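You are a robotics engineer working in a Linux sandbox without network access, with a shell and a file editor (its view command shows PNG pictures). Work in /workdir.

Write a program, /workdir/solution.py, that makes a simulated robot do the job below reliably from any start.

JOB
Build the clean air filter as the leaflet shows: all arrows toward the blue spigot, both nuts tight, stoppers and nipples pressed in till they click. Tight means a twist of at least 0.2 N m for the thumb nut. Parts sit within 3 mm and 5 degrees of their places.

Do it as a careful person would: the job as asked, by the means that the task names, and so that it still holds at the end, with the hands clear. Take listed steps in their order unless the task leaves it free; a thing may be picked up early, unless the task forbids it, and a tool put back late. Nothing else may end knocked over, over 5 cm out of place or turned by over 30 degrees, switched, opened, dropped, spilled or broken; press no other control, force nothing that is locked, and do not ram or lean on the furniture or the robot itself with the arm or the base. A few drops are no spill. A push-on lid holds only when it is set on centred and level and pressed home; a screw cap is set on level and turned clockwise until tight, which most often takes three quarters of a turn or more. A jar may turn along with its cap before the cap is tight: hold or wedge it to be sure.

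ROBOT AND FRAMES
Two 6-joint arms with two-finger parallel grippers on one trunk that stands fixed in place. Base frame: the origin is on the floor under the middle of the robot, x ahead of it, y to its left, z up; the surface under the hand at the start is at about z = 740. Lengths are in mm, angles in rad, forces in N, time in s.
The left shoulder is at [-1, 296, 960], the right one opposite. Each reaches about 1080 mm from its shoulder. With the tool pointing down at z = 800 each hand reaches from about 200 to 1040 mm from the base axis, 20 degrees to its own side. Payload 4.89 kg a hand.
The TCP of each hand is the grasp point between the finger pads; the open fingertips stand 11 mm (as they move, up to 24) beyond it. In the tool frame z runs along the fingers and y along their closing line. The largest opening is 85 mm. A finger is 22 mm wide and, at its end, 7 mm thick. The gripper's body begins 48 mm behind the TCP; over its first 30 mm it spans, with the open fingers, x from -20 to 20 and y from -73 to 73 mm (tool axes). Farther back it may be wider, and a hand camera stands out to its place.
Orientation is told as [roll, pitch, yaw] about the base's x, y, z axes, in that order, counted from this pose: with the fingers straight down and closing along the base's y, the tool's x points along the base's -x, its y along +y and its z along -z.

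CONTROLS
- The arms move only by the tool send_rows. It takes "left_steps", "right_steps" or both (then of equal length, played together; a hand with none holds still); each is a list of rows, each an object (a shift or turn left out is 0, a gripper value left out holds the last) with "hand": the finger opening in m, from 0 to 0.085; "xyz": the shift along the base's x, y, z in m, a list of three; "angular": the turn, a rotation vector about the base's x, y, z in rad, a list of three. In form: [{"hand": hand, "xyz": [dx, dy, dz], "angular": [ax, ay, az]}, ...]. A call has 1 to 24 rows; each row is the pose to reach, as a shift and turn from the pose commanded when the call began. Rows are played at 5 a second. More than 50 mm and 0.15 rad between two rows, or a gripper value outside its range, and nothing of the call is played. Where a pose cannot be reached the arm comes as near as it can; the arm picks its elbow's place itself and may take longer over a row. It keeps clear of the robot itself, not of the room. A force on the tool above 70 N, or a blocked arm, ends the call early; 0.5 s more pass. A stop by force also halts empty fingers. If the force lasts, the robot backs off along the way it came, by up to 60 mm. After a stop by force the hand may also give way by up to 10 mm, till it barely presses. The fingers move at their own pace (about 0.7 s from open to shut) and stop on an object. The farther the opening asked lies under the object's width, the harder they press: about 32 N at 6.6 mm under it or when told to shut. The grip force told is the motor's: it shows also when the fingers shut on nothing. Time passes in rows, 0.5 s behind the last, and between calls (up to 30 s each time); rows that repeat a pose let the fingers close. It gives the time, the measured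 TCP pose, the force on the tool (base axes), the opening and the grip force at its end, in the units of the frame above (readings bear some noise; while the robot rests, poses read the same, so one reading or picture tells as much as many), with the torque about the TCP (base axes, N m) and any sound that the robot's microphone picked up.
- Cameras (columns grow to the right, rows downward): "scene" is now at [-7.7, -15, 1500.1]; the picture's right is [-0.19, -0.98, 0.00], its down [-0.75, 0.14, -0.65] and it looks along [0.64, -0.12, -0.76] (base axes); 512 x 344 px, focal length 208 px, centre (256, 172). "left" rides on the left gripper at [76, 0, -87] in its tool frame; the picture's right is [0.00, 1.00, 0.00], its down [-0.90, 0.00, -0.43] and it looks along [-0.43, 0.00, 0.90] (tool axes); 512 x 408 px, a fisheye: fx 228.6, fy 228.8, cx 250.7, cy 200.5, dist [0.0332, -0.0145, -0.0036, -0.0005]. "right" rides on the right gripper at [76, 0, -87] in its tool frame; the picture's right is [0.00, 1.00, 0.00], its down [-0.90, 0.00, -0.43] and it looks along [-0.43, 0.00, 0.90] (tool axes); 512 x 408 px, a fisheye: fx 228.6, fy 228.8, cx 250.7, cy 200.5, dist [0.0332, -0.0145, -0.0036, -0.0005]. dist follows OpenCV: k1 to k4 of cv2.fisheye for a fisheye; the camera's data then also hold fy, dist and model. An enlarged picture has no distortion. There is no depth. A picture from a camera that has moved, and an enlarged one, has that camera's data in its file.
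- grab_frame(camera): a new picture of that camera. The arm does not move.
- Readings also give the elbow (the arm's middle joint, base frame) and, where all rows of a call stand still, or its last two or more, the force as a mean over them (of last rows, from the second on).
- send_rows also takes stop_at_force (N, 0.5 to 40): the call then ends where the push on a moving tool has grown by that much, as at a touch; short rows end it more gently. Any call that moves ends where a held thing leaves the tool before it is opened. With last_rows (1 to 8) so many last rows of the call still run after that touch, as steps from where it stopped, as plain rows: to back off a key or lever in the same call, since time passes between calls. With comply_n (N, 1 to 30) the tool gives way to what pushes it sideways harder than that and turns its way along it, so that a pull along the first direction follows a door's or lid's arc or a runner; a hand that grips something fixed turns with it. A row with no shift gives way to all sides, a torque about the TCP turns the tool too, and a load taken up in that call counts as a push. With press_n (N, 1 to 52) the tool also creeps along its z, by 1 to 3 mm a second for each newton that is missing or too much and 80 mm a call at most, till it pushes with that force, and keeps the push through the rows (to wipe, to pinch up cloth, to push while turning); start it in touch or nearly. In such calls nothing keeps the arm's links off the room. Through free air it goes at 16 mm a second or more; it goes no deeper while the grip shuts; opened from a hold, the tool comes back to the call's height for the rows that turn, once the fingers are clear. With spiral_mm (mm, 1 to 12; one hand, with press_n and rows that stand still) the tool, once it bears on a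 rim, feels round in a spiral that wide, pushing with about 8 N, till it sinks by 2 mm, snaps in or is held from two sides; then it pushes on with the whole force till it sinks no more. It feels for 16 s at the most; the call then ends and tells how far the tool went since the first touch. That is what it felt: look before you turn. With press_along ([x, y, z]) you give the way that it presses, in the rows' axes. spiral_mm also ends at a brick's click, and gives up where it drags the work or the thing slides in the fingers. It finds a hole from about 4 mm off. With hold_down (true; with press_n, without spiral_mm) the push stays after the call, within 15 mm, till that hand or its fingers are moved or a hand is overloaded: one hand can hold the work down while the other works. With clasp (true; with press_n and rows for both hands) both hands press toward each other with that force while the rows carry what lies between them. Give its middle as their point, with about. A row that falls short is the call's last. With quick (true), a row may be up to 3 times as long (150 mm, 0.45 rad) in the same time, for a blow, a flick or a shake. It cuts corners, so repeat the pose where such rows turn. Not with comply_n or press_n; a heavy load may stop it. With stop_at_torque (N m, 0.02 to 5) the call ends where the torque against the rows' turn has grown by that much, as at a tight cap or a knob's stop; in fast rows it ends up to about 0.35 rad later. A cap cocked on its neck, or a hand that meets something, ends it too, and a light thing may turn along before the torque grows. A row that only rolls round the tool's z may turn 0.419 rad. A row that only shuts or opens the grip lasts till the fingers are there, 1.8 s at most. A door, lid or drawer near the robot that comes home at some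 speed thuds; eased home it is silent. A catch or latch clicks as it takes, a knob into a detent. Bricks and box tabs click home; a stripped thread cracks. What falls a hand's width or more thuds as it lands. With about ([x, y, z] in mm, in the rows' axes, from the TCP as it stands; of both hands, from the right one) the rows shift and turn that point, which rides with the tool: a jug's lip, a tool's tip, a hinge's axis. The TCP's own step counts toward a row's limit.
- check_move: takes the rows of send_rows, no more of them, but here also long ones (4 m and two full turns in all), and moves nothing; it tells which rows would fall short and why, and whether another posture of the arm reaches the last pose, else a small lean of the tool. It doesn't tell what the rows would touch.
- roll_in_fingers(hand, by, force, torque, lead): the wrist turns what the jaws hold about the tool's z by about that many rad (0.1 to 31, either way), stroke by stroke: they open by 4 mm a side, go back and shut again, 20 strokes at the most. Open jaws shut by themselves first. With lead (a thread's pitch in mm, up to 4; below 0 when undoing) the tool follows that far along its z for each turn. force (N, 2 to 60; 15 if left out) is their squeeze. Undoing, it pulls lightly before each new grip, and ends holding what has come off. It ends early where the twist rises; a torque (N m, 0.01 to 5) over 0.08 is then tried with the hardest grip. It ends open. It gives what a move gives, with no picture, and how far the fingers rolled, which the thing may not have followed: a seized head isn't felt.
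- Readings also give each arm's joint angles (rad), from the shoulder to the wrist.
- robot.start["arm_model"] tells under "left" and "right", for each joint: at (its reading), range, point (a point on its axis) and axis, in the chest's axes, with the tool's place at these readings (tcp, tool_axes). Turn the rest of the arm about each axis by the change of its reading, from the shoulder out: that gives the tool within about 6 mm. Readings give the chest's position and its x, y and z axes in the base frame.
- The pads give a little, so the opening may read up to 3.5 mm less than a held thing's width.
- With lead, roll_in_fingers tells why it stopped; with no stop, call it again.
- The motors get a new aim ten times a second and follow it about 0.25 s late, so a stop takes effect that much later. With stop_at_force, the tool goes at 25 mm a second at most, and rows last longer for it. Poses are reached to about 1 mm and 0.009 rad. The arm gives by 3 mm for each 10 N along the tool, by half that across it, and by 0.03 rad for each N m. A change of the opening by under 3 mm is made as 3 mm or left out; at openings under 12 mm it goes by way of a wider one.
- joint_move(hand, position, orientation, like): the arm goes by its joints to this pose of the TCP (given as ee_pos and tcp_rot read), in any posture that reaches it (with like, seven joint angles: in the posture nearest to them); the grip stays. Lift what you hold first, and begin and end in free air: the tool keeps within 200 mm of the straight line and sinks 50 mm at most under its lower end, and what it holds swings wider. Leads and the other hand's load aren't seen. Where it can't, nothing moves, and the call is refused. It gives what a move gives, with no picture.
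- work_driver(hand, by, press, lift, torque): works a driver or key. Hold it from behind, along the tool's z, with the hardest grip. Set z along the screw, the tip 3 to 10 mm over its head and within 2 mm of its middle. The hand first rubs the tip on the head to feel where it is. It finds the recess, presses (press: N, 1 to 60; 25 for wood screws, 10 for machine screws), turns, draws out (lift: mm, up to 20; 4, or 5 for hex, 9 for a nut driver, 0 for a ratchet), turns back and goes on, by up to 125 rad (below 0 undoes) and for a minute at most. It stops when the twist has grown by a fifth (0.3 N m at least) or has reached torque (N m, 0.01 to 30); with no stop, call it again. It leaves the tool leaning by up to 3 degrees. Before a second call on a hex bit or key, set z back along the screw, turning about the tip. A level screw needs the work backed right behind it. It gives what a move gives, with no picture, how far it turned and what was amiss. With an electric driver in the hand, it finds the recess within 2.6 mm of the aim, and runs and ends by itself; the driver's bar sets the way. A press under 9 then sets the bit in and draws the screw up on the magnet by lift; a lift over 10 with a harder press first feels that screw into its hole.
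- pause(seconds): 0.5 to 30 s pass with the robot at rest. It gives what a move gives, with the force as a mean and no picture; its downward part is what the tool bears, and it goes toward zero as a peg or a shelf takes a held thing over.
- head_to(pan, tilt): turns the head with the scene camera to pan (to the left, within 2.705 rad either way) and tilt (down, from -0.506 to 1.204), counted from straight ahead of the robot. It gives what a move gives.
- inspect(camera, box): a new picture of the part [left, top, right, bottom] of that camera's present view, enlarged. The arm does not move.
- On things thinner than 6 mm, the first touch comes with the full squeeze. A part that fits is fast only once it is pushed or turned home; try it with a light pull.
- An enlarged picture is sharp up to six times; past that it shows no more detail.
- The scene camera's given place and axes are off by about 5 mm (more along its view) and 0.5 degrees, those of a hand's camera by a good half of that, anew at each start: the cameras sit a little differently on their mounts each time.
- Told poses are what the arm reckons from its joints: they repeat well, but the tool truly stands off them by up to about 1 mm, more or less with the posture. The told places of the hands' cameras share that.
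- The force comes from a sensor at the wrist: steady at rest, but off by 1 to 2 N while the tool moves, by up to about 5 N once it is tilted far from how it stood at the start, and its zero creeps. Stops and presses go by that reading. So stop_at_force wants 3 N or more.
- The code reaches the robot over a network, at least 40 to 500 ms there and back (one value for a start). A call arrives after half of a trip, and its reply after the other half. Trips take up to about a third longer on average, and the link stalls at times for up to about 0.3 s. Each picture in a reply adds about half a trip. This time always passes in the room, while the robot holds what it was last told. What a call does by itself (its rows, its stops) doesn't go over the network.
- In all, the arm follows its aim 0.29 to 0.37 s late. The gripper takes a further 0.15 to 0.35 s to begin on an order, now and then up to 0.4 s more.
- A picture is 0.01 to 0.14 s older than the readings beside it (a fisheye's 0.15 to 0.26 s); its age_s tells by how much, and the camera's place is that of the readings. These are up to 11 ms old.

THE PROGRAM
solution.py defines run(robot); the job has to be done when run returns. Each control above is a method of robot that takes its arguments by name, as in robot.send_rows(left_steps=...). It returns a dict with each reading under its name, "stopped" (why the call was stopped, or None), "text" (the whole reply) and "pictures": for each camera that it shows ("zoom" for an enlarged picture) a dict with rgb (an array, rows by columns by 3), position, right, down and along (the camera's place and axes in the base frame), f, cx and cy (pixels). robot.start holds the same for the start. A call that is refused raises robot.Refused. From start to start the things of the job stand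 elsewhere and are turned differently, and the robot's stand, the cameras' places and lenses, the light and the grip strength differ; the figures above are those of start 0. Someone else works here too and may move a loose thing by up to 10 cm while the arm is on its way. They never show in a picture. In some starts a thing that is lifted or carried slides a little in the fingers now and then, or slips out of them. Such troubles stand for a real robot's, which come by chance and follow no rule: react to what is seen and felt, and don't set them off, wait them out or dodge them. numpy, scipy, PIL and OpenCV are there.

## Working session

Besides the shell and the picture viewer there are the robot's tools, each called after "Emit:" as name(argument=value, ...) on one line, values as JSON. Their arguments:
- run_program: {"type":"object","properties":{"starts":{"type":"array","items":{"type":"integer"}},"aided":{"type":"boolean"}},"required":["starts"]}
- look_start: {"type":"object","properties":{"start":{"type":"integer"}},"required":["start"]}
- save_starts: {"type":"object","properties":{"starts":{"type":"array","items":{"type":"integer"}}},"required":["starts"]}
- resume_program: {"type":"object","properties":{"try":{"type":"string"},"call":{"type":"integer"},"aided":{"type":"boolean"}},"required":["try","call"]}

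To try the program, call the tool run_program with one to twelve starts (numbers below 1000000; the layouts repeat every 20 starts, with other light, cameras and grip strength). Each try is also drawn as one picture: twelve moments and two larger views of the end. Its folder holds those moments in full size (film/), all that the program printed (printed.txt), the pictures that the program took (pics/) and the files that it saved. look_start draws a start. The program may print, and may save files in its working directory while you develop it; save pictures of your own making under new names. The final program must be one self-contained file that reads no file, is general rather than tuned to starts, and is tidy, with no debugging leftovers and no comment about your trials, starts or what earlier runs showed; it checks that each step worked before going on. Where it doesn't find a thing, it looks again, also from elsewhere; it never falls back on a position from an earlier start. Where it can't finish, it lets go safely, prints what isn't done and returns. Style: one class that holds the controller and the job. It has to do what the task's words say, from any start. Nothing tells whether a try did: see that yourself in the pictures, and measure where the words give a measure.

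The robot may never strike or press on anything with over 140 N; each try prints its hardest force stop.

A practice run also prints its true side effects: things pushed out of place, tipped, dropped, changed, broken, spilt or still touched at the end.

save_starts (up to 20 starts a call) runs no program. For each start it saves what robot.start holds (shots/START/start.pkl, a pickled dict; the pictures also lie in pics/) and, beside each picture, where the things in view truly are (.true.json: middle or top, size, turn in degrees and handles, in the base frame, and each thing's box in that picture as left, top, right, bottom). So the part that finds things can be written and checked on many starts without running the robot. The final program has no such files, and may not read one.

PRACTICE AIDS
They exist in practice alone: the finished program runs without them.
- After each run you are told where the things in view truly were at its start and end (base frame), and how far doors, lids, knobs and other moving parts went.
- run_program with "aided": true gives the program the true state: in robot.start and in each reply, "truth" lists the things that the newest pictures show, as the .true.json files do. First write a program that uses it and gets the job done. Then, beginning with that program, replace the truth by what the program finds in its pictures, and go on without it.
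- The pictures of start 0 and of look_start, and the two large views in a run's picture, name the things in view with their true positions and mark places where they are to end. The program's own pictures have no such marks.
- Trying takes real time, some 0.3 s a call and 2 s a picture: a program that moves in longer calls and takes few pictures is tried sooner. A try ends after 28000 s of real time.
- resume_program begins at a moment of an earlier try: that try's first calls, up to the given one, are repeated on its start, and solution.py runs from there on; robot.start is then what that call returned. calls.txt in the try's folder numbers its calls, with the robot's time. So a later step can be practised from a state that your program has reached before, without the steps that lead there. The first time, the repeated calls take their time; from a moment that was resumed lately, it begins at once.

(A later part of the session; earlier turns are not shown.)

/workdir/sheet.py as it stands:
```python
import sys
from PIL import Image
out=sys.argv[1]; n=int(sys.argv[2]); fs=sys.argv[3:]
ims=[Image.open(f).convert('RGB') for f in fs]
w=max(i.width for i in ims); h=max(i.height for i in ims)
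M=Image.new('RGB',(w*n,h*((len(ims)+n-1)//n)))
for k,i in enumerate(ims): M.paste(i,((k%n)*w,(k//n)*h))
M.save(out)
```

```bash
cd /workdir && cat src/10_geom.py src/20_models.py
```

```text
"""Builds the clean air filter: eight cartridges, the cover, two nuts, three stoppers and two nipples.

Parts are found by fitting their edges to the hand cameras' pictures. Every grasp and every move is
first tried on a model of the arms and the room. Lengths are in mm; poses are 4 x 4 matrices.
"""
from itertools import product
from types import SimpleNamespace as Thing

import cv2
import numpy as np
from scipy import fft
from scipy.spatial.transform import Rotation

X, Y, Z = np.eye(3)
TABLE_Z = 740.0
TOOL_DOWN = np.diag([-1.0, 1.0, -1.0, 1.0])


# ---------------------------------------------------------------- poses

def shift(x=0.0, y=0.0, z=0.0):
    pose = np.eye(4)
    pose[:3, 3] = x, y, z
    return pose


def twist(rotvec):
    pose = np.eye(4)
    pose[:3, :3] = cv2.Rodrigues(np.asarray(rotvec, float))[0]
    return pose


def turn(axis, degrees):
    return twist(axis * np.radians(degrees))


def inv(pose):
    return np.linalg.inv(pose)


def apply(pose, points):
    return np.asarray(points, float) @ pose[:3, :3].T + pose[:3, 3]


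def unit(v):
    return v / np.maximum(np.linalg.norm(v, axis=-1, keepdims=True), 1e-9)


def rotvec_between(a, b):
    return Rotation.from_matrix(b[:3, :3] @ a[:3, :3].T).as_rotvec()


def degrees_between(a, b):
    return np.degrees(np.linalg.norm(rotvec_between(a, b)))


def distance(a, b):
    return np.linalg.norm(a[:3, 3] - b[:3, 3])


def heading(v):
    return np.degrees(np.arctan2(v[1], v[0]))


def nudged(pose, step, axes=np.eye(3)):
    """The pose shifted by step[:3] and turned about its origin by step[3:] degrees, along the given axes."""
    moved = pose.copy()
    moved[:3, :3] = cv2.Rodrigues(axes @ np.radians(step[3:]))[0] @ pose[:3, :3]
    moved[:3, 3] += axes @ step[:3]
    return moved


# ---------------------------------------------------------------- boxes: (x0, x1, y0, y1, z0, z1) in a frame

def placed_boxes(pose, boxes):
    """A list of (inverse pose of the box's middle, half sizes)."""
    spans = np.reshape(boxes, (-1, 3, 2))
    back = inv(pose)
    return [(shift(*-span.mean(1)) @ back, np.abs(span[:, 1] - span[:, 0]) / 2) for span in spans]


def box_distance(points, boxes):
    """The signed distance of each point to the nearest box."""
    back, half = (np.array(column) for column in zip(*boxes))
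    out = np.abs(points @ back[:, :3, :3].transpose(0, 2, 1) + back[:, None, :3, 3]) - half[:, None]
    return (np.linalg.norm(np.maximum(out, 0), axis=-1) + np.minimum(out.max(-1), 0)).min(0)


def hidden(points, eye, boxes):
    """Which points lie behind or inside one of the boxes, as seen from the eye."""
    covered = np.zeros(points.shape[:-1], bool)
    for back, half in boxes:
        start = apply(back, eye)
        ray = apply(back, points) - start + 1e-9
        a, b = (-half - start) / ray, (half - start) / ray
        near, far = np.minimum(a, b).max(-1), np.maximum(a, b).min(-1)
        covered |= (near < far) & (near < 1) & (far > 0)
    return covered


def box_points(box, step):
    """A grid of points on the surface of a box."""
    spans = np.reshape(box, (3, 2))
    lines = [np.linspace(a, b, int(np.ceil(abs(b - a) / step)) + 1) for a, b in spans]
    grid = np.array(list(product(*lines)))
    return grid[((grid == spans[:, 0]) | (grid == spans[:, 1])).any(1)]


# ---------------------------------------------------------------- edge models: rows of (point, tangent)

def polyline(corners, z, step, closed=True):
    corners = np.array([(*c, z)[:3] for c in corners], float)
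    rows = []
    for a, b in zip(corners, np.roll(corners, -1, 0) if closed else corners[1:]):
        n = max(1, round(np.linalg.norm(b - a) / step))
        rows += [[*(a + (b - a) * (i + 0.5) / n), *unit(b - a)] for i in range(n)]
    return np.array(rows)


def rectangle(half_x, half_y, z, step, x=0.0):
    return polyline([(x - half_x, -half_y), (x + half_x, -half_y), (x + half_x, half_y), (x - half_x, half_y)], z, step)


def circle(radius, z, step, x=0.0):
    a = np.linspace(0, 2 * np.pi, max(8, round(2 * np.pi * radius / step)), endpoint=False)
    return np.stack([x + radius * np.cos(a), radius * np.sin(a), 0 * a + z, -np.sin(a), np.cos(a), 0 * a], 1)


def cuboid_edges(half, eye, step):
    """The edges of a box about the origin that border a face turned toward the eye."""
    rows = []
    for axis, s, t in product(range(3), (-1, 1), (-1, 1)):
        i, j = (axis + 1) % 3, (axis + 2) % 3
        if s * eye[i] > half[i] or t * eye[j] > half[j]:
            ends = np.zeros((2, 3))
            ends[:, axis], ends[:, i], ends[:, j] = (1 - half[axis], half[axis] - 1), s * half[i], t * half[j]
            rows.append(polyline(ends, 0, step, closed=False))
    return np.vstack(rows)


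def lathe_edges(profile, eye, step):
    """The outline of a solid of revolution about z; the profile lists (z, radius) from the bottom up."""
    zs, rs = np.array(profile, float).T
    rows = [circle(r, z, step) for z, r in profile]
    for (z0, r0), (z1, r1), side in ((a, b, s) for a, b in zip(profile, profile[1:]) for s in (-1, 1)):
        reach = np.hypot(*eye[:2])
        if z1 - z0 > 2 and reach > 2 * r0:
            a = np.arctan2(eye[1], eye[0]) + side * np.arccos(r0 / reach)
            ends = [(r * np.cos(a), r * np.sin(a), z) for z, r in ((z0, r0), (z1, r1))]
            rows.append(polyline(ends, 0, step / 2, closed=False))
    rows = np.vstack(rows)
    sight = unit(eye - rows[:, :3])[:, None]

    def pierced(depths, swell):
        probe = rows[:, None, :3] + sight * depths[:, None]
        return (np.hypot(probe[..., 0], probe[..., 1]) < np.interp(probe[..., 2], zs, rs, -9, -9) + swell).any(1)

    ahead, behind = pierced(np.arange(0.7, 40, 0.7), -0.1), pierced(-np.arange(2.0, 40, 0.7), -0.9)
    return rows[~ahead & ~behind]


SLOTS = [-133.0 + 38 * k for k in range(8)]
STUDS = (-177.0, 177.0)
STOPPER_HOLES = (-114.0, -76.0, 114.0)
NIPPLE_HOLES = {"red": 38.0, "blue": 76.0}
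CARTRIDGE_HALF = np.array([8.0, 27.5, 30.0])
ARROW = [(-6.7, -17.8), (0, -17.8), (0, -23.6), (6.7, -15.2), (0, -6.8), (0, -12.6), (-6.7, -12.6)]
STOPPER = [(-8, 2.8), (-6.5, 4), (-0.01, 4), (0, 8), (12.8, 8), (14, 6.6)]
NIPPLE = STOPPER + [(14.01, 4), (19, 2.8), (19.01, 4), (24, 2.8), (24.01, 4), (29, 2.8)]
NUT = [(0, 8), (4.99, 8), (5, 13.2), (14.3, 13.2), (15, 12.7)]


def cartridge_edges(eye):
    body = cuboid_edges(CARTRIDGE_HALF, eye, 2.0)
    return np.vstack([body, polyline(ARROW, 30, 0.7)]) if eye[2] > 30 else body


def nut_edges(eye):
    return np.vstack([lathe_edges(NUT, eye, 1.0), circle(4.3, 15 if eye[2] > 7 else 0, 0.7)])


def cover_rings(eye=None):
    rings = [(u, r) for u in STUDS for r in (5.7, 8.0)]
    rings += [(u, r) for u in (*STOPPER_HOLES, *NIPPLE_HOLES.values()) for r in (5.3, 7.5)]
    rings += [(u, 12.6) for u in NIPPLE_HOLES.values()]
    return np.vstack([circle(r, 0, 1.5, u) for u, r in rings])


def housing_edges(eye=None):
    rows = [rectangle(192, 34, 0, 3), rectangle(162, 28.7, 0, 3)]
    return np.vstack(rows + [polyline([(u, -30), (u, 30)], 0, 2, closed=False) for u in (-192, -162, 162, 192)])


def block_edges(eye=None):
    return np.vstack([rectangle(100, 20, 0, 4)] + [circle(5, 0, 3, u) for u in (-80, -40, 0, 40, 80)])


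# Frames: z is up in the finished filter and x is along the arrow. The origin is the middle of a cartridge,
# the underside of a nut or of a plug's head, the middle of the top face of the housing, cover, block and
# table, and the middle of the leaflet's lower edge (x into its face, z up the sheet).
EDGES = {
    "cartridge": cartridge_edges,
    "nut": nut_edges,
    "stopper": lambda eye: lathe_edges(STOPPER, eye, 1.0),
    "nipple": lambda eye: lathe_edges(NIPPLE, eye, 1.0),
    "cover": cover_rings,
    "housing": housing_edges,
    "block": block_edges,
    "table": lambda eye: rectangle(350, 500, 0, 10),
    "leaflet": lambda eye: polyline([(0, 210, 0), (0, -210, 0), (0, -210, 297), (0, 210, 297)], 0, 5),
}
BOXES = {
    "cartridge": [(-8, 8, -27.5, 27.5, -30, 30)],
    "nut": [(-13, 13, -13, 13, 0, 15)],
    "stopper": [(-8, 8, -8, 8, 0, 14), (-4, 4, -4, 4, -8, 0)],
    "nipple": [(-8, 8, -8, 8, 0, 14), (-4, 4, -4, 4, -8, 29)],
    "cover": [(-192, 192, -34, 34, -8, 0), (-18, 18, -7, 7, 0, 22)],
    "housing": [(-192, 192, 24.5, 34, -68, 0), (-192, 192, -34, -24.5, -68, 0), (-192, 192, -45, 45, -68, -60),
                (-192, -162, -34, 34, -68, 0), (162, 192, -34, 34, -68, 0), (-181, -173, -4, 4, 0, 18),
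                (173, 181, -4, 4, 0, 18), (-214, -192, -13, 13, -43, -17), (192, 214, -13, 13, -43, -17)],
    "block": [(-100, 100, -20, 20, -16, 0)],
    "leaflet": [(0, 150, -212, 212, -60, 300)],
    "table": [(-350, 350, -500, 500, -200, 0)],
}
ROOM = [(-2000, 900, -900, -510, -740, 1500), (355, 900, -900, 1500, -740, 1500), (-300, 400, 510, 1500, -740, 162)]
```

```bash
cd /workdir && cat src/30_vision.py dev.py t1.py
```

```text
# ---------------------------------------------------------------- pictures

def project(pic, points):
    """The pixels at which points of the base frame show in a picture."""
    c = (points - pic.pose[:3, 3]) @ pic.pose[:3, :3]
    if pic.dist is None:
        scale = 1 / np.maximum(c[..., 2], 1.0)
    else:
        r = np.maximum(np.hypot(c[..., 0], c[..., 1]), 1e-9)
        theta = np.minimum(np.arctan2(r, c[..., 2]), 1.4)
        scale = theta * np.polyval([*pic.dist[::-1], 1], theta ** 2) / r
    return c[..., :2] * scale[..., None] * pic.focal + pic.centre


def in_view(pic, points, boxes=()):
    """Which points fall inside the picture and are hidden neither by the hand nor by the boxes."""
    uv, eye = project(pic, points), pic.pose[:3, 3]
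    inside = ((uv > 3) & (uv < np.array(pic.rgb.shape[1::-1]) - 4)).all(-1)
    inside &= unit(points - eye) @ pic.pose[:3, 2] > 0.48
    return inside & ~hidden(points, eye, [*pic.hand_boxes, *boxes])


def sample(image, uv):
    flat = uv.reshape(-1, 2).astype(np.float32)
    rows = np.resize(flat, (len(flat) // 1024 + 1, 1024, 2))
    values = cv2.remap(image, rows, None, cv2.INTER_LINEAR)
    return values.reshape(-1, *image.shape[2:])[:len(flat)].reshape(*uv.shape[:-1], *image.shape[2:])


def colours_at(pic, points):
    return sample(pic.rgb, project(pic, points))


def edge_field(rgb, blur):
    """For each pixel the strength (0 to 1) of a sharp edge, as a vector at twice the angle of its normal."""
    smooth = cv2.GaussianBlur(rgb, (0, 0), blur)
    gx, gy = cv2.Scharr(smooth, -1, 1, 0, scale=1 / 32), cv2.Scharr(smooth, -1, 0, 1, scale=1 / 32)
    doubled = np.stack([(gx * gx - gy * gy).sum(-1), 2 * (gx * gy).sum(-1)], -1)
    power = np.linalg.norm(doubled, axis=-1) + 1e-6
    strength = np.sqrt(power)
    noise = 2.5 * np.median(strength[smooth.sum(-1) > 20]) + 0.2
    window = np.ones((2 * round(1.5 * blur) + 1,) * 2, np.uint8)
    wide = np.ones((2 * round(4 * blur) + 1,) * 2, np.uint8)
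    ridge = strength - cv2.morphologyEx(strength, cv2.MORPH_OPEN, wide)
    peak = cv2.GaussianBlur(cv2.dilate(ridge, window), (0, 0), blur)
    return doubled * (ridge / (peak + noise) / power)[..., None]


def edge_response(pic, uv, normals, blur=1.0):
    if blur not in pic.fields:
        pic.fields[blur] = edge_field(pic.rgb, blur)
    field = sample(pic.fields[blur], uv)
    nx, ny = normals[..., 0], normals[..., 1]
    return field[..., 0] * (nx * nx - ny * ny) + field[..., 1] * 2 * nx * ny


def visible_edges(pic, edges, pose, boxes=()):
    rows = edges(apply(inv(pose), pic.pose[:3, 3]))
    return rows[in_view(pic, apply(pose, rows[:, :3]), boxes)]


def draw_edges(pic, rows, poses):
    """Pixels and normals of model edges, for one pose or a stack of poses."""
    turned = np.swapaxes(poses[..., :3, :3], -1, -2)
    points = rows[:, :3] @ turned + poses[..., None, :3, 3]
    uv = project(pic, points)
    along = unit(project(pic, points + 0.2 * rows[:, 3:] @ turned) - uv)
    return uv, along[..., ::-1] * [1, -1]


def nearest_edges(pic, uv, normals, reach):
    """For each point, the offset along its normal to the most likely edge, and that edge's strength."""
    offsets = np.arange(-np.ceil(2 * reach) - 1, np.ceil(2 * reach) + 1.5)
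    response = edge_response(pic, uv[:, None] + offsets[:, None] * normals[:, None], normals[:, None])
    left, mid, right = response[:, :-2], response[:, 1:-1], response[:, 2:]
    peaks = np.where((mid >= left) & (mid > right), np.maximum(mid, 0), 0)
    i, k = np.arange(len(uv)), (peaks * np.exp(-0.5 * (offsets[1:-1] / reach) ** 2)).argmax(1)
    bend = np.minimum(left[i, k] - 2 * mid[i, k] + right[i, k], -1e-6)
    return offsets[1:-1][k] + np.clip(0.5 * (left[i, k] - right[i, k]) / bend, -1, 1), peaks[i, k]


def adjust(pics, draw, spread, reach):
    """Finds the parameters that lay draw(parameters) on the pictures' edges; spread is their prior deviation.

    Returns them and the share of the drawn edges that the pictures confirm.
    """
    spread = np.asarray(spread, float)
    free, x = np.flatnonzero(spread), np.zeros(len(spread))
    for reach in np.geomspace(max(reach, 1.5), 1.5, 7):
        drawn = draw(x)
        uv, normals = (np.vstack(column) for column in zip(*drawn))
        found = [nearest_edges(pic, *d, reach) for pic, d in zip(pics, drawn)]
        offset, strength = (np.concatenate(column) for column in zip(*found))
        moved = [np.vstack([d[0] for d in draw(x + 0.01 * np.eye(len(x))[i])]) for i in free]
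        slope = np.stack([((m - uv) * normals).sum(1) / 0.01 for m in moved], 1)
        step, prior = np.zeros(len(free)), spread[free] ** -2.0
        for _ in range(6):
            weight = 0.3 * strength ** 2 / (1 + ((offset - slope @ step) / reach) ** 2) ** 2
            step = np.linalg.solve(slope.T * weight @ slope + np.diag(prior), slope.T @ (weight * offset) - prior * x[free])
        x[free] += step
    return x, float(np.mean(np.minimum(strength / 0.4, 1) * np.exp(-0.5 * ((offset - slope @ step) / 1.3) ** 2)))


FLAT = (10, 10, 0, 0, 0, 10)


def fit(pics, edges, pose, spread=FLAT, reach=2.0, axes=np.eye(3), boxes=()):
    """Refines a pose that is right to about reach mm. Returns it and its score from 0 to 1."""
    seen = [(pic, visible_edges(pic, edges, pose, boxes)) for pic in pics]
    seen = [(pic, rows) for pic, rows in seen if len(rows) > 15]
    if not seen:
        return pose, 0.0
    pixels = max(reach * pic.focal[0] / distance(pic.pose, pose) for pic, _ in seen)
    step, score = adjust([pic for pic, _ in seen],
                         lambda x: [draw_edges(pic, rows, nudged(pose, x, axes)) for pic, rows in seen], spread, pixels)
    return nudged(pose, step, axes), score


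def best_of(pics, edges, pose, steps, blur, axes=np.eye(3), boxes=()):
    """Of the poses that the steps lead to, the one whose edges the pictures show best."""
    poses = np.array([nudged(pose, np.array(step, float), axes) for step in steps])
    total = np.zeros(len(poses))
    for pic in pics:
        rows = visible_edges(pic, edges, pose, boxes)
        if len(rows):
            rows = rows[::len(rows) // 150 + 1]
            total += edge_response(pic, *draw_edges(pic, rows, poses), blur).sum(1)
    return poses[total.argmax()]


def plane_grid(middle, radius, z, res):
    steps = np.arange(-radius, radius, res)
    ys, xs = np.meshgrid(steps, steps, indexing="ij")
    return np.stack([middle[0] + xs, middle[1] + ys, 0 * xs + z], -1)


def match(pic, rows, middle, radius, z, res, yaws, count, boxes=()):
    """Searches the level plane at z for a flat edge pattern. Returns up to count of (score, x, y, yaw)."""
    grid = plane_grid(middle, radius, z, res)
    coarse = in_view(pic, grid[2::4, 2::4], boxes).astype(np.uint8)
    valid = cv2.erode(cv2.resize(coarse, grid.shape[:2], interpolation=cv2.INTER_NEAREST), np.ones((3, 3)))
    if valid.sum() < 100:
        return []
    pixel = abs(pic.pose[2, 3] - z) / pic.focal[0]
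    image = sample(cv2.GaussianBlur(pic.rgb, (0, 0), max(0.4 * res / pixel, 0.3)), project(pic, grid))
    field = edge_field(image, 1.0) * valid[..., None]
    size = fft.next_fast_len(len(grid) + int(np.abs(rows[:, :2]).max() * 1.2 / res))
    spectrum = fft.fft2((field[..., 0] + 1j * field[..., 1]).astype(np.complex64), (size, size))
    best, best_yaw = np.zeros(grid.shape[:2], np.float32), np.zeros(grid.shape[:2])
    for yaw in yaws:
        spin = np.exp(1j * np.radians(yaw))
        where, along = (rows[:, 0] + 1j * rows[:, 1]) * spin / res, (rows[:, 3] + 1j * rows[:, 4]) * spin
        pattern = np.zeros((size, size), np.complex64)
        np.add.at(pattern, (np.rint(where.imag).astype(int), np.rint(where.real).astype(int)), -along ** 2 / len(rows))
        score = fft.ifft2(spectrum * fft.fft2(pattern).conj()).real[:len(grid), :len(grid)]
        best_yaw[score > best] = yaw
        best = np.maximum(best, score)
    peaks = np.argwhere((best == cv2.dilate(best, np.ones((2 * round(5 / res) + 1,) * 2))) & (best > 0.12))
    return sorted(((best[i, j], *grid[i, j, :2], best_yaw[i, j]) for i, j in peaks), reverse=True)[:count]


import glob,pickle,json,time
import numpy as np, cv2
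from PIL import Image
for f in sorted(glob.glob('/workdir/src/[1-4]*.py')): exec(compile(open(f).read(),f,'exec'))
np.set_printoptions(precision=2,suppress=True,linewidth=160)
def mk(p):
    T=np.eye(4); T[:3,:3]=np.stack([p['right'],p['down'],p['along']],1); T[:3,3]=p['position']
    return Thing(rgb=p['rgb'].astype('f4'),pose=T,focal=np.array([p['f'],p.get('fy',p['f'])]),centre=np.array([p['cx'],p['cy']])-0.5,dist=p.get('dist'),fields={},hand_boxes=[])
def LP(f): return mk(pickle.load(open(f,'rb')))
def LJ(f):
    p={k:(np.array(v) if isinstance(v,list) else v) for k,v in json.load(open(f+'.json')).items()}; p['rgb']=np.array(Image.open(f+'.png').convert('RGB')); return mk(p)
def truth(s):
    T={}
    for cn in ['scene','left','right']:
        for t in json.load(open(f'/workdir/shots/{s%20}/pics/000_{cn}.true.json'))['things']: T[(t['name'],tuple(t['centre']))]=t
    return list(T.values())
def overlay(pic,items,k=2,gamma=.7):
    im=(255*(cv2.resize(pic.rgb,None,fx=k,fy=k,interpolation=cv2.INTER_CUBIC).clip(0,255)/255)**gamma).astype('u1')
    for it in items:
        e,T=it[:2]; e=EDGES[e] if isinstance(e,str) else e
        rows=visible_edges(pic,e,T)
        if not len(rows): continue
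        uv=(draw_edges(pic,rows,T)[0]+.5)*k-.5
        for q in uv: cv2.circle(im,(int(round(q[0])),int(round(q[1]))),0 if k<2 else 1,(0,255,0),-1)
        if len(it)>2: cv2.putText(im,it[2],(int(uv[:,0].min()),int(uv[:,1].min())-3),0,.45,(255,255,0))
    return im
def sheet(ims,n,out='/workdir/v/a.png'):
    h=max(i.shape[0] for i in ims); w=max(i.shape[1] for i in ims)
    M=np.zeros((h*((len(ims)+n-1)//n),w*n,3),'u1')
    for k,i in enumerate(ims): M[(k//n)*h:(k//n)*h+i.shape[0],(k%n)*w:(k%n)*w+i.shape[1]]=i
    Image.fromarray(M).save(out)
def desc(T): return f'({T[0,3]:.2f},{T[1,3]:.2f},{T[2,3]:.2f}) yaw {heading(T[:3,0]):.2f} up {np.round(T[:3,2],3)}'
from dev import *
leaf=LP('runs/003_start0/leaf.pkl'); z=LJ('runs/002_start0/pics/003_zoom'); o=[LP(f'runs/004_start0/{n}.pkl') for n in ('S0','S2')]+[LP('runs/005_start0/F85.pkl')]
T=shift(870,-88,744)@turn(Z,-2.3)@turn(Y,22)
pics=[leaf]+o
for it in range(2):
  ed=lambda x:(lambda e:polyline([(0,210+x[6],0),(0,-210-x[6],0),(0,-210-x[6],297+x[7]),(0,210+x[6],297+x[7])],0,1e9).repeat(1,0))
  base=EDGES['leaflet'](None)
  def rows(x,m):
      r=base[m].copy(); r[:,1]*=1+x[6]/210; r[:,2]*=1+x[7]/297; return r
  ms=[in_view(p,apply(T,base[:,:3])) for p in pics]
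  x,s=adjust(pics,lambda x:[draw_edges(p,rows(x,m),nudged(T,x[:6],T[:3,:3])) for p,m in zip(pics,ms)],[10,10,10,0,5,5,5,5],10)
  T=nudged(T,x[:6],T[:3,:3]); print(x,s,desc(T))
Tt,s=fit(pics,EDGES['table'],shift(735,-130,740),reach=15); print(desc(Tt),s)
sheet([overlay(p,[('leaflet',T),('table',Tt)],1) for p in pics+[z]],3)
```

```bash
cd /workdir && cat base.py exp.py lay.py; nproc; free -g
```

```text
import numpy as np, cv2
from PIL import Image
from scipy.spatial.transform import Rotation as Rot
R0=np.diag([-1.,1.,-1.])
def rpy2R(r): return Rot.from_euler('xyz',r).as_matrix()@R0
def R2rpy(R): return Rot.from_matrix(R@R0).as_euler('xyz')
def tool(yaw=0,pitch=0,roll=0):
    return Rot.from_euler('xyz',[roll,pitch,yaw],degrees=True).as_matrix()@R0
class B:
    def __init__(s,robot):
        s.r=robot; s.last=robot.start
        s.cmd={h:(np.array(s.last[h+'_ee_pos'],float),rpy2R(s.last[h+'_tcp_rot'])) for h in('left','right')}
    def pose(s,h): return np.array(s.last[h+'_ee_pos'],float),rpy2R(s.last[h+'_tcp_rot'])
    def rep(s,h,tag=''):
        r=s.last
        print(tag,h,'t',r['time_s'],'pos',r[h+'_ee_pos'],'rot',r[h+'_tcp_rot'],'F',r[h+'_wrist_force'],'T',r[h+'_torque'],'w',r[h+'_width'],'g',r[h+'_finger_force'])
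    def move(s,h,p=None,R=None,w=None,step=45,astep=0.14,hold=0,**kw):
        p0,Ra=s.cmd[h]
        p=p0 if p is None else np.array(p,float); R=Ra if R is None else R
        rv=Rot.from_matrix(R@Ra.T).as_rotvec(); d=p-p0
        n=max(1,int(np.ceil(np.linalg.norm(d)/step)),int(np.ceil(np.linalg.norm(rv)/astep)))
        fr=[(i+1)/n for i in range(n)]+[1.0]*hold
        done=0.0
        while fr:
            part,fr=fr[:24],fr[24:]
            rows=[]
            for f in part:
                row={'xyz':list((f-done)*d/1000),'angular':list((f-done)*rv)}
                if w is not None: row['hand']=w/1000
                rows.append(row)
            s.last=s.r.send_rows(**{h+'_steps':rows},**kw)
            done=part[-1]
            if s.last['stopped']:
                print('STOP',s.last['stopped']); s.cmd[h]=s.pose(h); return s.last
        s.cmd[h]=(p,R)
        return s.last
    def pic(s,cam,name=None):
        r=s.r.grab_frame(camera=cam); p=r['pictures'][cam]
        if name: s.save(p,name)
        return p
    def zoom(s,cam,box,name=None):
        r=s.r.inspect(camera=cam,box=[int(b) for b in box]); p=r['pictures']['zoom']
        if name: s.save(p,name)
        return p
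    def save(s,p,name):
        import pickle
        Image.fromarray(p['rgb']).save(name+'.png'); pickle.dump(p,open(name+'.pkl','wb'))
def project(p,P):
    P=np.asarray(P,float); M=np.stack([p['right'],p['down'],p['along']],1)
    c=(P-p['position'])@M
    if p.get('model')=='fisheye':
        r=np.hypot(c[...,0],c[...,1]); th=np.arctan2(r,c[...,2]); k=p['dist']; t2=th*th
        td=th*(1+t2*(k[0]+t2*(k[1]+t2*(k[2]+t2*k[3])))); sc=td/np.maximum(r,1e-9)
        return np.stack([p['cx']+p['f']*c[...,0]*sc,p['cy']+p['fy']*c[...,1]*sc],-1)
    return np.stack([p['cx']+p['f']*c[...,0]/c[...,2],p['cy']+p.get('fy',p['f'])*c[...,1]/c[...,2]],-1)
def ray(p,uv):
    uv=np.asarray(uv,float); M=np.stack([p['right'],p['down'],p['along']],1)
    x=(uv[...,0]-p['cx'])/p['f']; y=(uv[...,1]-p['cy'])/p.get('fy',p['f'])
    if p.get('model')=='fisheye':
        td=np.hypot(x,y); th=td.copy(); k=p['dist']
        for _ in range(8):
            t2=th*th; th=td/(1+t2*(k[0]+t2*(k[1]+t2*(k[2]+t2*k[3]))))
        sc=np.sin(th)/np.maximum(td,1e-9); d=np.stack([x*sc,y*sc,np.cos(th)],-1)
    else:
        d=np.stack([x,y,np.ones_like(x)],-1); d/=np.linalg.norm(d,axis=-1,keepdims=True)
    return d@M.T
def onz(p,uv,z):
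    d=ray(p,uv); return p['position']+d*((z-p['position'][2])/d[...,2])[...,None]
def ortho(p,x0,x1,y0,y1,z,res):
    # rows: x from x1 down to x0 ; cols: y from y1 down to y0 (as the robot sees it)
    X,Y=np.meshgrid(np.arange(x1,x0,-res),np.arange(y1,y0,-res),indexing='ij')
    uv=project(p,np.stack([X,Y,np.full_like(X,z)],-1)).astype('f4')
    return cv2.remap(p['rgb'],uv[...,0],uv[...,1],cv2.INTER_CUBIC)
def lookzoom(b,h,P,rad,name=None):
    pos,R=b.pose(h)
    cam=dict(position=pos+R@np.array([76,0,-87.]),right=R@np.array([0,1,0.]),down=R@np.array([-.9024,0,-.4307]),along=R@np.array([-.4307,0,.9024]),f=228.6,fy=228.8,cx=250.7,cy=200.5,dist=[0.0332,-0.0145,-0.0036,-0.0005],model='fisheye')
    uv=project(cam,P); r=228.6*rad/np.linalg.norm(cam['position']-P)
    return b.zoom(h,[max(0,uv[0]-r),max(0,uv[1]-r),min(512,uv[0]+r),min(408,uv[1]+r)],name)
def camat(b,h,P,dist,yaw=0,lean=0):
    # camera axis through P, leaning by lean deg from vertical
    R=tool(yaw,25.5-lean); a=R@np.array([-.4307,0,.9024]); c=np.array(P)-a*dist
    b.move(h,c-R@np.array([76,0,-87.]),R,hold=2)
STD=('time_s','left_','right_','chest','head pan')
def ikq(hand,p,R):
    m=np.array([1,1 if hand=='left' else -1,1.])
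    z=R[:,2]*m; x=R[:,0]*m; w=(np.array(p)*m-[60,420,960])-242.1*z
    r=np.hypot(w[0],w[1]); a=np.arctan2(w[1],w[0])+np.arcsin(134/r)
    n=np.array([-np.sin(a),np.cos(a),0]); e=np.cross(z,n); e/=np.linalg.norm(e)
    return np.arctan2(-(x@np.cross(e,z)),-(x@e))
class E(B):
    def note(s,r):
        s.last=r
        ex=[l for l in r['text'].split('\n') if not l.startswith(STD) and 'joints allow' not in l and 'hardest' not in l]
        if ex or r['stopped']: print('   >>',[e[:400] for e in ex])
        return r
    def go(s,h,p=None,R=None,w=None,step=45,hold=0,**kw):
        p0,Ra=s.pose(h)
        p=p0 if p is None else np.array(p,float); R=Ra if R is None else R
        qa,qb=ikq(h,p0,Ra),ikq(h,p,R); sg=1 if h=='left' else -1
        ax=np.cross(Ra[:,2],R[:,2]); an=np.arctan2(np.linalg.norm(ax),Ra[:,2]@R[:,2]); sw=ax/max(np.linalg.norm(ax),1e-9)*an
        n=max(1,int(np.ceil(np.linalg.norm(p-p0)/step)),int(np.ceil((an+abs(qb-qa)+(np.linalg.norm(p-p0)/350))/0.135)))
        P=[]
        for i in range(1,n+1):
            f=i/n; pp=p0+f*(p-p0); RR=Rot.from_rotvec(f*sw).as_matrix()@Ra
            dq=qa+f*(qb-qa)-ikq(h,pp,RR)
            P.append((pp,RR@Rot.from_rotvec([0,0,-sg*dq]).as_matrix()))
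        P+=[P[-1]]*hold
        while P:
            part,P=P[:24],P[24:]
            rows=[dict(xyz=list((a-p0)/1000),angular=list(Rot.from_matrix(b@Ra.T).as_rotvec()),**({} if w is None else {'hand':w/1000})) for a,b in part]
            s.note(s.r.send_rows(**{h+'_steps':rows},**kw)); p0,Ra=part[-1]
            if s.last['stopped']: break
        return s.last
    def rel(s,h,d,n=1,hold=0,w=None,**kw):
        rows=[dict(xyz=list(np.array(d)*min(1,(i+1)/n)/1000),**({} if w is None else {'hand':w/1000})) for i in range(n+hold)]
        return s.note(s.r.send_rows(**{h+'_steps':rows},**kw))
    def grip(s,h,w): return s.note(s.r.send_rows(**{h+'_steps':[{'hand':w/1000}]}))
    def truth(s,name):
        return [t for t in s.last.get('truth',[]) if name in t['name']]
def wrap(a,p=360): return (a+p/2)%p-p/2
import json,sys
for s in range(20):
    T={}
    for c in ['scene','left','right']:
        for t in json.load(open(f'shots/{s}/pics/000_{c}.true.json'))['things']:
            T[(t['name'],tuple(t['centre']))]=t
    print('== start',s)
    for k,t in sorted(T.items()):
        print('  ',t['name'],t['centre'],t['size'],t['yaw'],t['tilt'],t['foot_top_z'], {a:b for a,b in t.items() if a not in ('name','centre','size','yaw','tilt','foot_top_z','box')} or '')
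2
               total        used        free      shared  buff/cache   available
Mem:               3           0           3           0           0           3
Swap:              0           0           0
```

```bash
cd /workdir && python lay.py | cut -c1-150 | head -150
```

```text
== start 0
   absolute cartridge [513.0, 101.0, 770.0] [16.0, 55.0, 60.0] -88.0 0 [740.0, 800.0] 
   blanking stopper [487.0, -370.0, 748.0] [16.0, 16.0, 22.0] -51.0 90 [740.0, 756.0] 
   blanking stopper [504.0, -434.0, 748.0] [16.0, 16.0, 22.0] -75.0 90 [740.0, 756.0] 
   blanking stopper [874.0, -410.0, 748.0] [16.0, 16.0, 22.0] -24.0 90 [740.0, 756.0] 
   carbon cartridge [615.0, -404.0, 770.0] [16.0, 55.0, 60.0] -173.0 0 [740.0, 800.0] 
   coarse cartridge [790.0, 159.0, 770.0] [16.0, 55.0, 60.0] 138.0 0 [740.0, 800.0] 
   filter housing [715.0, -126.0, 783.0] [428.0, 90.0, 86.0] -90.0 0 [740.0, 826.0] 
   fine cartridge [784.0, 252.0, 770.0] [16.0, 55.0, 60.0] -85.0 0 [740.0, 800.0] 
   flow straightener [629.0, 106.0, 770.0] [16.0, 55.0, 60.0] -12.0 0 [740.0, 800.0] 
   housing cover [514.0, -121.0, 755.0] [384.0, 68.0, 30.0] -92.0 0 [740.0, 770.0] 
   medium cartridge [588.0, -523.0, 770.0] [16.0, 55.0, 60.0] 95.0 0 [740.0, 800.0] 
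   mesh guard [809.0, -261.0, 770.0] [16.0, 55.0, 60.0] -28.0 0 [740.0, 800.0] 
   pressure nipple [547.0, -402.0, 748.0] [16.0, 16.0, 37.0] 82.0 90 [740.0, 756.0] 
   pressure nipple [610.0, 245.0, 748.0] [16.0, 16.0, 37.0] 55.0 90 [740.0, 756.0] 
   safety cartridge [674.0, -450.0, 770.0] [16.0, 55.0, 60.0] 40.0 0 [740.0, 800.0] 
   thumb nut [434.0, -132.0, 747.0] [27.0, 27.0, 15.0] -75.0 0 [740.0, 755.0] 
== start 1
   absolute cartridge [597.0, 153.0, 770.0] [16.0, 55.0, 60.0] -119.0 0 [740.0, 800.0] 
   blanking stopper [429.0, -137.0, 748.0] [16.0, 16.0, 22.0] -85.0 90 [740.0, 756.0] 
   blanking stopper [583.0, -404.0, 748.0] [16.0, 16.0, 22.0] 154.0 90 [740.0, 756.0] 
   blanking stopper [632.0, 51.0, 748.0] [16.0, 16.0, 22.0] 20.0 90 [740.0, 756.0] 
   carbon cartridge [747.0, -445.0, 770.0] [16.0, 55.0, 60.0] -143.0 0 [740.0, 800.0] 
   coarse cartridge [461.0, 252.0, 770.0] [16.0, 55.0, 60.0] -173.0 0 [740.0, 800.0] 
   filter housing [700.0, -80.0, 783.0] [428.0, 90.0, 86.0] -90.0 0 [740.0, 826.0] 
   fine cartridge [784.0, 69.0, 770.0] [16.0, 55.0, 60.0] 25.0 0 [740.0, 800.0] 
   flow straightener [805.0, 224.0, 770.0] [16.0, 55.0, 60.0] 66.0 0 [740.0, 800.0] 
   housing cover [505.0, -96.0, 755.0] [384.0, 68.0, 30.0] -91.0 0 [740.0, 770.0] 
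   medium cartridge [716.0, -344.0, 770.0] [16.0, 55.0, 60.0] -152.0 0 [740.0, 800.0] 
   mesh guard [631.0, -330.0, 770.0] [16.0, 55.0, 60.0] -114.0 0 [740.0, 800.0] 
   pressure nipple [741.0, 199.0, 748.0] [16.0, 16.0, 37.0] -123.0 90 [740.0, 756.0] 
   pressure nipple [790.0, -57.0, 748.0] [16.0, 16.0, 37.0] 77.0 90 [740.0, 756.0] 
   safety cartridge [573.0, -517.0, 770.0] [16.0, 55.0, 60.0] 85.0 0 [740.0, 800.0] 
   thumb nut [878.0, 183.0, 747.0] [27.0, 27.0, 15.0] -68.0 0 [740.0, 755.0] 
== start 2
   absolute cartridge [504.0, 208.0, 770.0] [16.0, 55.0, 60.0] -120.0 0 [740.0, 800.0] 
   blanking stopper [523.0, -44.0, 748.0] [16.0, 16.0, 22.0] 149.0 90 [740.0, 756.0] 
   blanking stopper [653.0, 124.0, 748.0] [16.0, 16.0, 22.0] 4.0 90 [740.0, 756.0] 
   blanking stopper [797.0, -239.0, 748.0] [16.0, 16.0, 22.0] -134.0 90 [740.0, 756.0] 
   carbon cartridge [565.0, -422.0, 770.0] [16.0, 55.0, 60.0] -108.0 0 [740.0, 800.0] 
   coarse cartridge [704.0, 171.0, 770.0] [16.0, 55.0, 60.0] -32.0 0 [740.0, 800.0] 
   filter housing [700.0, -130.0, 783.0] [428.0, 90.0, 86.0] -90.0 0 [740.0, 826.0] 
   fine cartridge [858.0, 191.0, 770.0] [16.0, 55.0, 60.0] 133.0 0 [740.0, 800.0] 
   flow straightener [801.0, 6.0, 770.0] [16.0, 55.0, 60.0] 169.0 0 [740.0, 800.0] 
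   housing cover [448.0, -222.0, 755.0] [384.0, 68.0, 30.0] -87.0 0 [740.0, 770.0] 
   medium cartridge [498.0, -551.0, 770.0] [16.0, 55.0, 60.0] 64.0 0 [740.0, 800.0] 
   mesh guard [578.0, -301.0, 770.0] [16.0, 55.0, 60.0] 120.0 0 [740.0, 800.0] 
   pressure nipple [509.0, 46.0, 748.0] [16.0, 16.0, 37.0] -135.0 90 [740.0, 756.0] 
   pressure nipple [611.0, 85.0, 748.0] [16.0, 16.0, 37.0] -84.0 90 [740.0, 756.0] 
   safety cartridge [714.0, -535.0, 770.0] [16.0, 55.0, 60.0] 119.0 0 [740.0, 800.0] 
   thumb nut [565.0, 126.0, 747.0] [27.0, 27.0, 15.0] 65.0 0 [740.0, 755.0] 
== start 3
   absolute cartridge [571.0, 197.0, 770.0] [16.0, 55.0, 60.0] 178.0 0 [740.0, 800.0] 
   blanking stopper [530.0, -217.0, 748.0] [16.0, 16.0, 22.0] 139.0 90 [740.0, 756.0] 
   blanking stopper [753.0, 167.0, 748.0] [16.0, 16.0, 22.0] 11.0 90 [740.0, 756.0] 
   blanking stopper [799.0, -356.0, 748.0] [16.0, 16.0, 22.0] -60.0 90 [740.0, 756.0] 
   carbon cartridge [394.0, -308.0, 770.0] [16.0, 55.0, 60.0] -70.0 0 [740.0, 800.0] 
   coarse cartridge [571.0, 341.0, 770.0] [16.0, 55.0, 60.0] -109.0 0 [740.0, 800.0] 
   filter housing [654.0, -76.0, 783.0] [428.0, 90.0, 86.0] -90.0 0 [740.0, 826.0] 
   fine cartridge [753.0, -64.0, 770.0] [16.0, 55.0, 60.0] -165.0 0 [740.0, 800.0] 
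   flow straightener [689.0, 252.0, 770.0] [16.0, 55.0, 60.0] -2.0 0 [740.0, 800.0] 
   housing cover [420.0, -71.0, 755.0] [384.0, 68.0, 30.0] -94.0 0 [740.0, 770.0] 
   medium cartridge [507.0, -316.0, 770.0] [16.0, 55.0, 60.0] -142.0 0 [740.0, 800.0] 
   mesh guard [555.0, -484.0, 770.0] [16.0, 55.0, 60.0] 52.0 0 [740.0, 800.0] 
   pressure nipple [545.0, 109.0, 748.0] [16.0, 16.0, 37.0] 172.0 90 [740.0, 756.0] 
   pressure nipple [736.0, 107.0, 748.0] [16.0, 16.0, 37.0] -172.0 90 [740.0, 756.0] 
   safety cartridge [678.0, -411.0, 770.0] [16.0, 55.0, 60.0] 167.0 0 [740.0, 800.0] 
   thumb nut [750.0, 348.0, 747.0] [27.0, 27.0, 15.0] -55.0 0 [740.0, 755.0] 
== start 4
   absolute cartridge [943.0, 332.0, 770.0] [16.0, 55.0, 60.0] 58.0 0 [740.0, 800.0] 
   blanking stopper [618.0, 181.0, 748.0] [16.0, 16.0, 22.0] 125.0 90 [740.0, 756.0] 
   blanking stopper [693.0, -337.0, 748.0] [16.0, 16.0, 22.0] 139.0 90 [740.0, 756.0] 
   blanking stopper [855.0, -233.0, 748.0] [16.0, 16.0, 22.0] 18.0 90 [740.0, 756.0] 
   carbon cartridge [692.0, -483.0, 770.0] [16.0, 55.0, 60.0] -35.0 0 [740.0, 800.0] 
   coarse cartridge [559.0, 196.0, 770.0] [16.0, 55.0, 60.0] 53.0 0 [740.0, 800.0] 
   filter housing [750.0, -80.0, 783.0] [428.0, 90.0, 86.0] -90.0 0 [740.0, 826.0] 
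   fine cartridge [481.0, 72.0, 770.0] [16.0, 55.0, 60.0] 118.0 0 [740.0, 800.0] 
   flow straightener [839.0, -179.0, 770.0] [16.0, 55.0, 60.0] 25.0 0 [740.0, 800.0] 
   housing cover [535.0, -160.0, 755.0] [384.0, 68.0, 30.0] 80.0 0 [740.0, 770.0] 
   medium cartridge [700.0, -407.0, 770.0] [16.0, 55.0, 60.0] -28.0 0 [740.0, 800.0] 
   mesh guard [626.0, -470.0, 770.0] [16.0, 55.0, 60.0] 101.0 0 [740.0, 800.0] 
   pressure nipple [642.0, -262.0, 748.0] [16.0, 16.0, 37.0] 101.0 90 [740.0, 756.0] 
   pressure nipple [731.0, 194.0, 748.0] [16.0, 16.0, 37.0] 179.0 90 [740.0, 756.0] 
   safety cartridge [856.0, -341.0, 770.0] [16.0, 55.0, 60.0] -162.0 0 [740.0, 800.0] 
   thumb nut [587.0, 318.0, 747.0] [27.0, 27.0, 15.0] 57.0 0 [740.0, 755.0] 
== start 5
   absolute cartridge [586.0, 90.0, 770.0] [16.0, 55.0, 60.0] 167.0 0 [740.0, 800.0] 
   blanking stopper [528.0, -408.0, 748.0] [16.0, 16.0, 22.0] 112.0 90 [740.0, 756.0] 
   blanking stopper [659.0, -392.0, 748.0] [16.0, 16.0, 22.0] 174.0 90 [740.0, 756.0] 
   blanking stopper [806.0, -315.0, 748.0] [16.0, 16.0, 22.0] -52.0 90 [740.0, 756.0] 
   carbon cartridge [556.0, -351.0, 770.0] [16.0, 55.0, 60.0] -101.0 0 [740.0, 800.0] 
   coarse cartridge [611.0, 232.0, 770.0] [16.0, 55.0, 60.0] -135.0 0 [740.0, 800.0] 
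   filter housing [707.0, -141.0, 783.0] [428.0, 90.0, 86.0] -92.0 0 [740.0, 826.0] 
   fine cartridge [526.0, 149.0, 770.0] [16.0, 55.0, 60.0] 101.0 0 [740.0, 800.0] 
   flow straightener [721.0, 300.0, 770.0] [16.0, 55.0, 60.0] 133.0 0 [740.0, 800.0] 
   housing cover [500.0, -130.0, 755.0] [384.0, 68.0, 30.0] -90.0 0 [740.0, 770.0] 
   medium cartridge [683.0, -494.0, 770.0] [16.0, 55.0, 60.0] 85.0 0 [740.0, 800.0] 
   mesh guard [824.0, -525.0, 770.0] [16.0, 55.0, 60.0] -164.0 0 [740.0, 800.0] 
   pressure nipple [476.0, 107.0, 748.0] [16.0, 16.0, 37.0] -42.0 90 [740.0, 756.0] 
   pressure nipple [718.0, -410.0, 748.0] [16.0, 16.0, 37.0] 64.0 90 [740.0, 756.0] 
   safety cartridge [591.0, -280.0, 770.0] [16.0, 55.0, 60.0] 126.0 0 [740.0, 800.0] 
   thumb nut [429.0, 18.0, 747.0] [27.0, 27.0, 15.0] -10.0 0 [740.0, 755.0] 
== start 6
   absolute cartridge [448.0, 108.0, 770.0] [16.0, 55.0, 60.0] -172.0 0 [740.0, 800.0] 
   blanking stopper [517.0, -328.0, 748.0] [16.0, 16.0, 22.0] -157.0 90 [740.0, 756.0] 
   blanking stopper [566.0, -422.0, 748.0] [16.0, 16.0, 22.0] -50.0 90 [740.0, 756.0] 
   blanking stopper [604.0, -343.0, 748.0] [16.0, 16.0, 22.0] -179.0 90 [740.0, 756.0] 
   carbon cartridge [500.0, -394.0, 770.0] [16.0, 55.0, 60.0] 134.0 0 [740.0, 800.0] 
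   coarse cartridge [605.0, 251.0, 770.0] [16.0, 55.0, 60.0] 36.0 0 [740.0, 800.0] 
   filter housing [700.0, -80.0, 783.0] [428.0, 90.0, 86.0] -90.0 0 [740.0, 826.0] 
   fine cartridge [761.0, 239.0, 770.0] [16.0, 55.0, 60.0] -26.0 0 [740.0, 800.0] 
   flow straightener [786.0, -27.0, 770.0] [16.0, 55.0, 60.0] 178.0 0 [740.0, 800.0] 
   housing cover [513.0, -92.0, 755.0] [384.0, 68.0, 30.0] -90.0 0 [740.0, 770.0] 
   medium cartridge [814.0, -370.0, 770.0] [16.0, 55.0, 60.0] 99.0 0 [740.0, 800.0] 
   mesh guard [617.0, -493.0, 770.0] [16.0, 55.0, 60.0] 108.0 0 [740.0, 800.0] 
   pressure nipple [695.0, 193.0, 748.0] [16.0, 16.0, 37.0] -170.0 90 [740.0, 756.0] 
   pressure nipple [799.0, 80.0, 748.0] [16.0, 16.0, 37.0] 62.0 90 [740.0, 756.0] 
   safety cartridge [779.0, -151.0, 770.0] [16.0, 55.0, 60.0] 11.0 0 [740.0, 800.0] 
   thumb nut [615.0, 152.0, 747.0] [27.0, 27.0, 15.0] 72.0 0 [740.0, 755.0] 
== start 7
   absolute cartridge [504.0, 256.0, 770.0] [16.0, 55.0, 60.0] -36.0 0 [740.0, 800.0] 
   blanking stopper [530.0, -132.0, 748.0] [16.0, 16.0, 22.0] -91.0 90 [740.0, 756.0] 
   blanking stopper [541.0, 72.0, 748.0] [16.0, 16.0, 22.0] -18.0 90 [740.0, 756.0] 
   blanking stopper [582.0, -519.0, 748.0] [16.0, 16.0, 22.0] -136.0 90 [740.0, 756.0] 
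   carbon cartridge [786.0, -201.0, 770.0] [16.0, 55.0, 60.0] 79.0 0 [740.0, 800.0] 
   coarse cartridge [545.0, 326.0, 770.0] [16.0, 55.0, 60.0] -153.0 0 [740.0, 800.0] 
   filter housing [700.0, -80.0, 783.0] [428.0, 90.0, 86.0] -90.0 0 [740.0, 826.0] 
   fine cartridge [587.0, 242.0, 770.0] [16.0, 55.0, 60.0] -13.0 0 [740.0, 800.0] 
   flow straightener [557.0, 121.0, 770.0] [16.0, 55.0, 60.0] -107.0 0 [740.0, 800.0] 
   housing cover [461.0, -90.0, 755.0] [384.0, 68.0, 30.0] -90.0 0 [740.0, 770.0] 
   medium cartridge [838.0, -322.0, 770.0] [16.0, 55.0, 60.0] 97.0 0 [740.0, 800.0] 
   mesh guard [522.0, -398.0, 770.0] [16.0, 55.0, 60.0] 81.0 0 [740.0, 800.0] 
   pressure nipple [633.0, -30.0, 748.0] [16.0, 16.0, 37.0] -73.0 90 [740.0, 756.0] 
   pressure nipple [652.0, 239.0, 748.0] [16.0, 16.0, 37.0] 156.0 90 [740.0, 756.0] 
   safety cartridge [679.0, -400.0, 770.0] [16.0, 55.0, 60.0] 75.0 0 [740.0, 800.0] 
   thumb nut [805.0, 159.0, 747.0] [27.0, 27.0, 15.0] -173.0 0 [740.0, 755.0] 
== start 8
   absolute cartridge [589.0, 187.0, 770.0] [16.0, 55.0, 60.0] -106.0 0 [740.0, 800.0] 
   blanking stopper [568.0, -357.0, 748.0] [16.0, 16.0, 22.0] -33.0 90 [740.0, 756.0] 
   blanking stopper [733.0, 112.0, 748.0] [16.0, 16.0, 22.0] -68.0 90 [740.0, 756.0] 
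   blanking stopper [809.0, -396.0, 748.0] [16.0, 16.0, 22.0] 50.0 90 [740.0, 756.0] 
   carbon cartridge [862.0, -464.0, 770.0] [16.0, 55.0, 60.0] 57.0 0 [740.0, 800.0] 
   coarse cartridge [516.0, 181.0, 770.0] [16.0, 55.0, 60.0] -41.0 0 [740.0, 800.0] 
   filter housing [738.0, -147.0, 783.0] [428.0, 90.0, 86.0] -89.0 0 [740.0, 826.0] 
   fine cartridge [796.0, 116.0, 770.0] [16.0, 55.0, 60.0] -139.0 0 [740.0, 800.0] 
   flow straightener [684.0, 154.0, 770.0] [16.0, 55.0, 60.0] -78.0 0 [740.0, 800.0] 
   housing cover [550.0, -130.0, 755.0] [384.0, 68.0, 30.0] -90.0 0 [740.0, 770.0] 
   medium cartridge [639.0, -528.0, 770.0] [16.0, 55.0, 60.0] 67.0 0 [740.0, 800.0] 
   mesh guard [483.0, -224.0, 770.0] [16.0, 55.0, 60.0] 158.0 0 [740.0, 800.0] 
   pressure nipple [477.0, -88.0, 748.0] [16.0, 16.0, 37.0] 133.0 90 [740.0, 756.0] Exception ignored on flushing sys.stdout:
BrokenPipeError: [Errno 32] Broken pipe
```

View /workdir/start0/pics/000_scene.png

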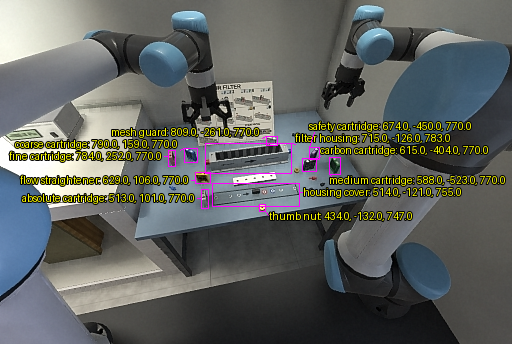

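```bash
cd /workdir && python sheet.py v/a.png 2 start0/pics/000_left.png start0/pics/000_right.png runs/003_start0/leaf.png runs/004_start0/S0.png; ls runs/003_start0 runs/004_start0
```

```text
runs/003_start0:
calls.txt
film
film.png
leaf.pkl
leaf.png
leaf_0_0.pkl
leaf_0_0.png
leaf_0_1.pkl
leaf_0_1.png
leaf_0_2.pkl
leaf_0_2.png
leaf_1_0.pkl
leaf_1_0.png
leaf_1_1.pkl
leaf_1_1.png
leaf_1_2.pkl
leaf_1_2.png
leaf_2_0.pkl
leaf_2_0.png
leaf_2_1.pkl
leaf_2_1.png
leaf_2_2.pkl
leaf_2_2.png
leaf_3_0.pkl
leaf_3_0.png
leaf_3_1.pkl
leaf_3_1.png
leaf_3_2.pkl
leaf_3_2.png
pics
printed.txt
solution.py

runs/004_start0:
C0.pkl
C0.png
C1.pkl
C1.png
C2.pkl
C2.png
C3.pkl
C3.png
C4.pkl
C4.png
Cz0.pkl
Cz0.png
Cz1.pkl
Cz1.png
Cz2.pkl
Cz2.png
Cz3.pkl
Cz3.png
Cz4.pkl
Cz4.png
H0.pkl
H0.png
H1.pkl
H1.png
H2.pkl
H2.png
H3.pkl
H3.png
H4.pkl
H4.png
Hz0.pkl
Hz0.png
Hz1.pkl
Hz1.png
Hz2.pkl
Hz2.png
Hz3.pkl
Hz3.png
Hz4.pkl
Hz4.png
Oblk.pkl
Oblk.png
Ocar.pkl
Ocar.png
Ocov.pkl
Ocov.png
Onip.pkl
Onip.png
Onut.pkl
Onut.png
Ostop.pkl
Ostop.png
Ozblk.pkl
Ozblk.png
Ozcar.pkl
Ozcar.png
Ozcov.pkl
Ozcov.png
Oznip.pkl
Oznip.png
Oznut.pkl
Oznut.png
Ozstop.pkl
Ozstop.png
S0.pkl
S0.png
S1.pkl
S1.png
S2.pkl
S2.png
Sz0.pkl
Sz0.png
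Sz1.pkl
Sz1.png
Sz2.pkl
Sz2.png
Tblk.pkl
Tblk.png
Tcar.pkl
Tcar.png
Tcov.pkl
Tcov.png
Tnip.pkl
Tnip.png
Tnut.pkl
Tnut.png
Tstop.pkl
Tstop.png
Tzblk.pkl
Tzblk.png
Tzcar.pkl
Tzcar.png
Tzcov.pkl
Tzcov.png
Tznip.pkl
Tznip.png
Tznut.pkl
Tznut.png
Tzstop.pkl
Tzstop.png
calls.txt
film
film.png
pics
printed.txt
solution.py
```

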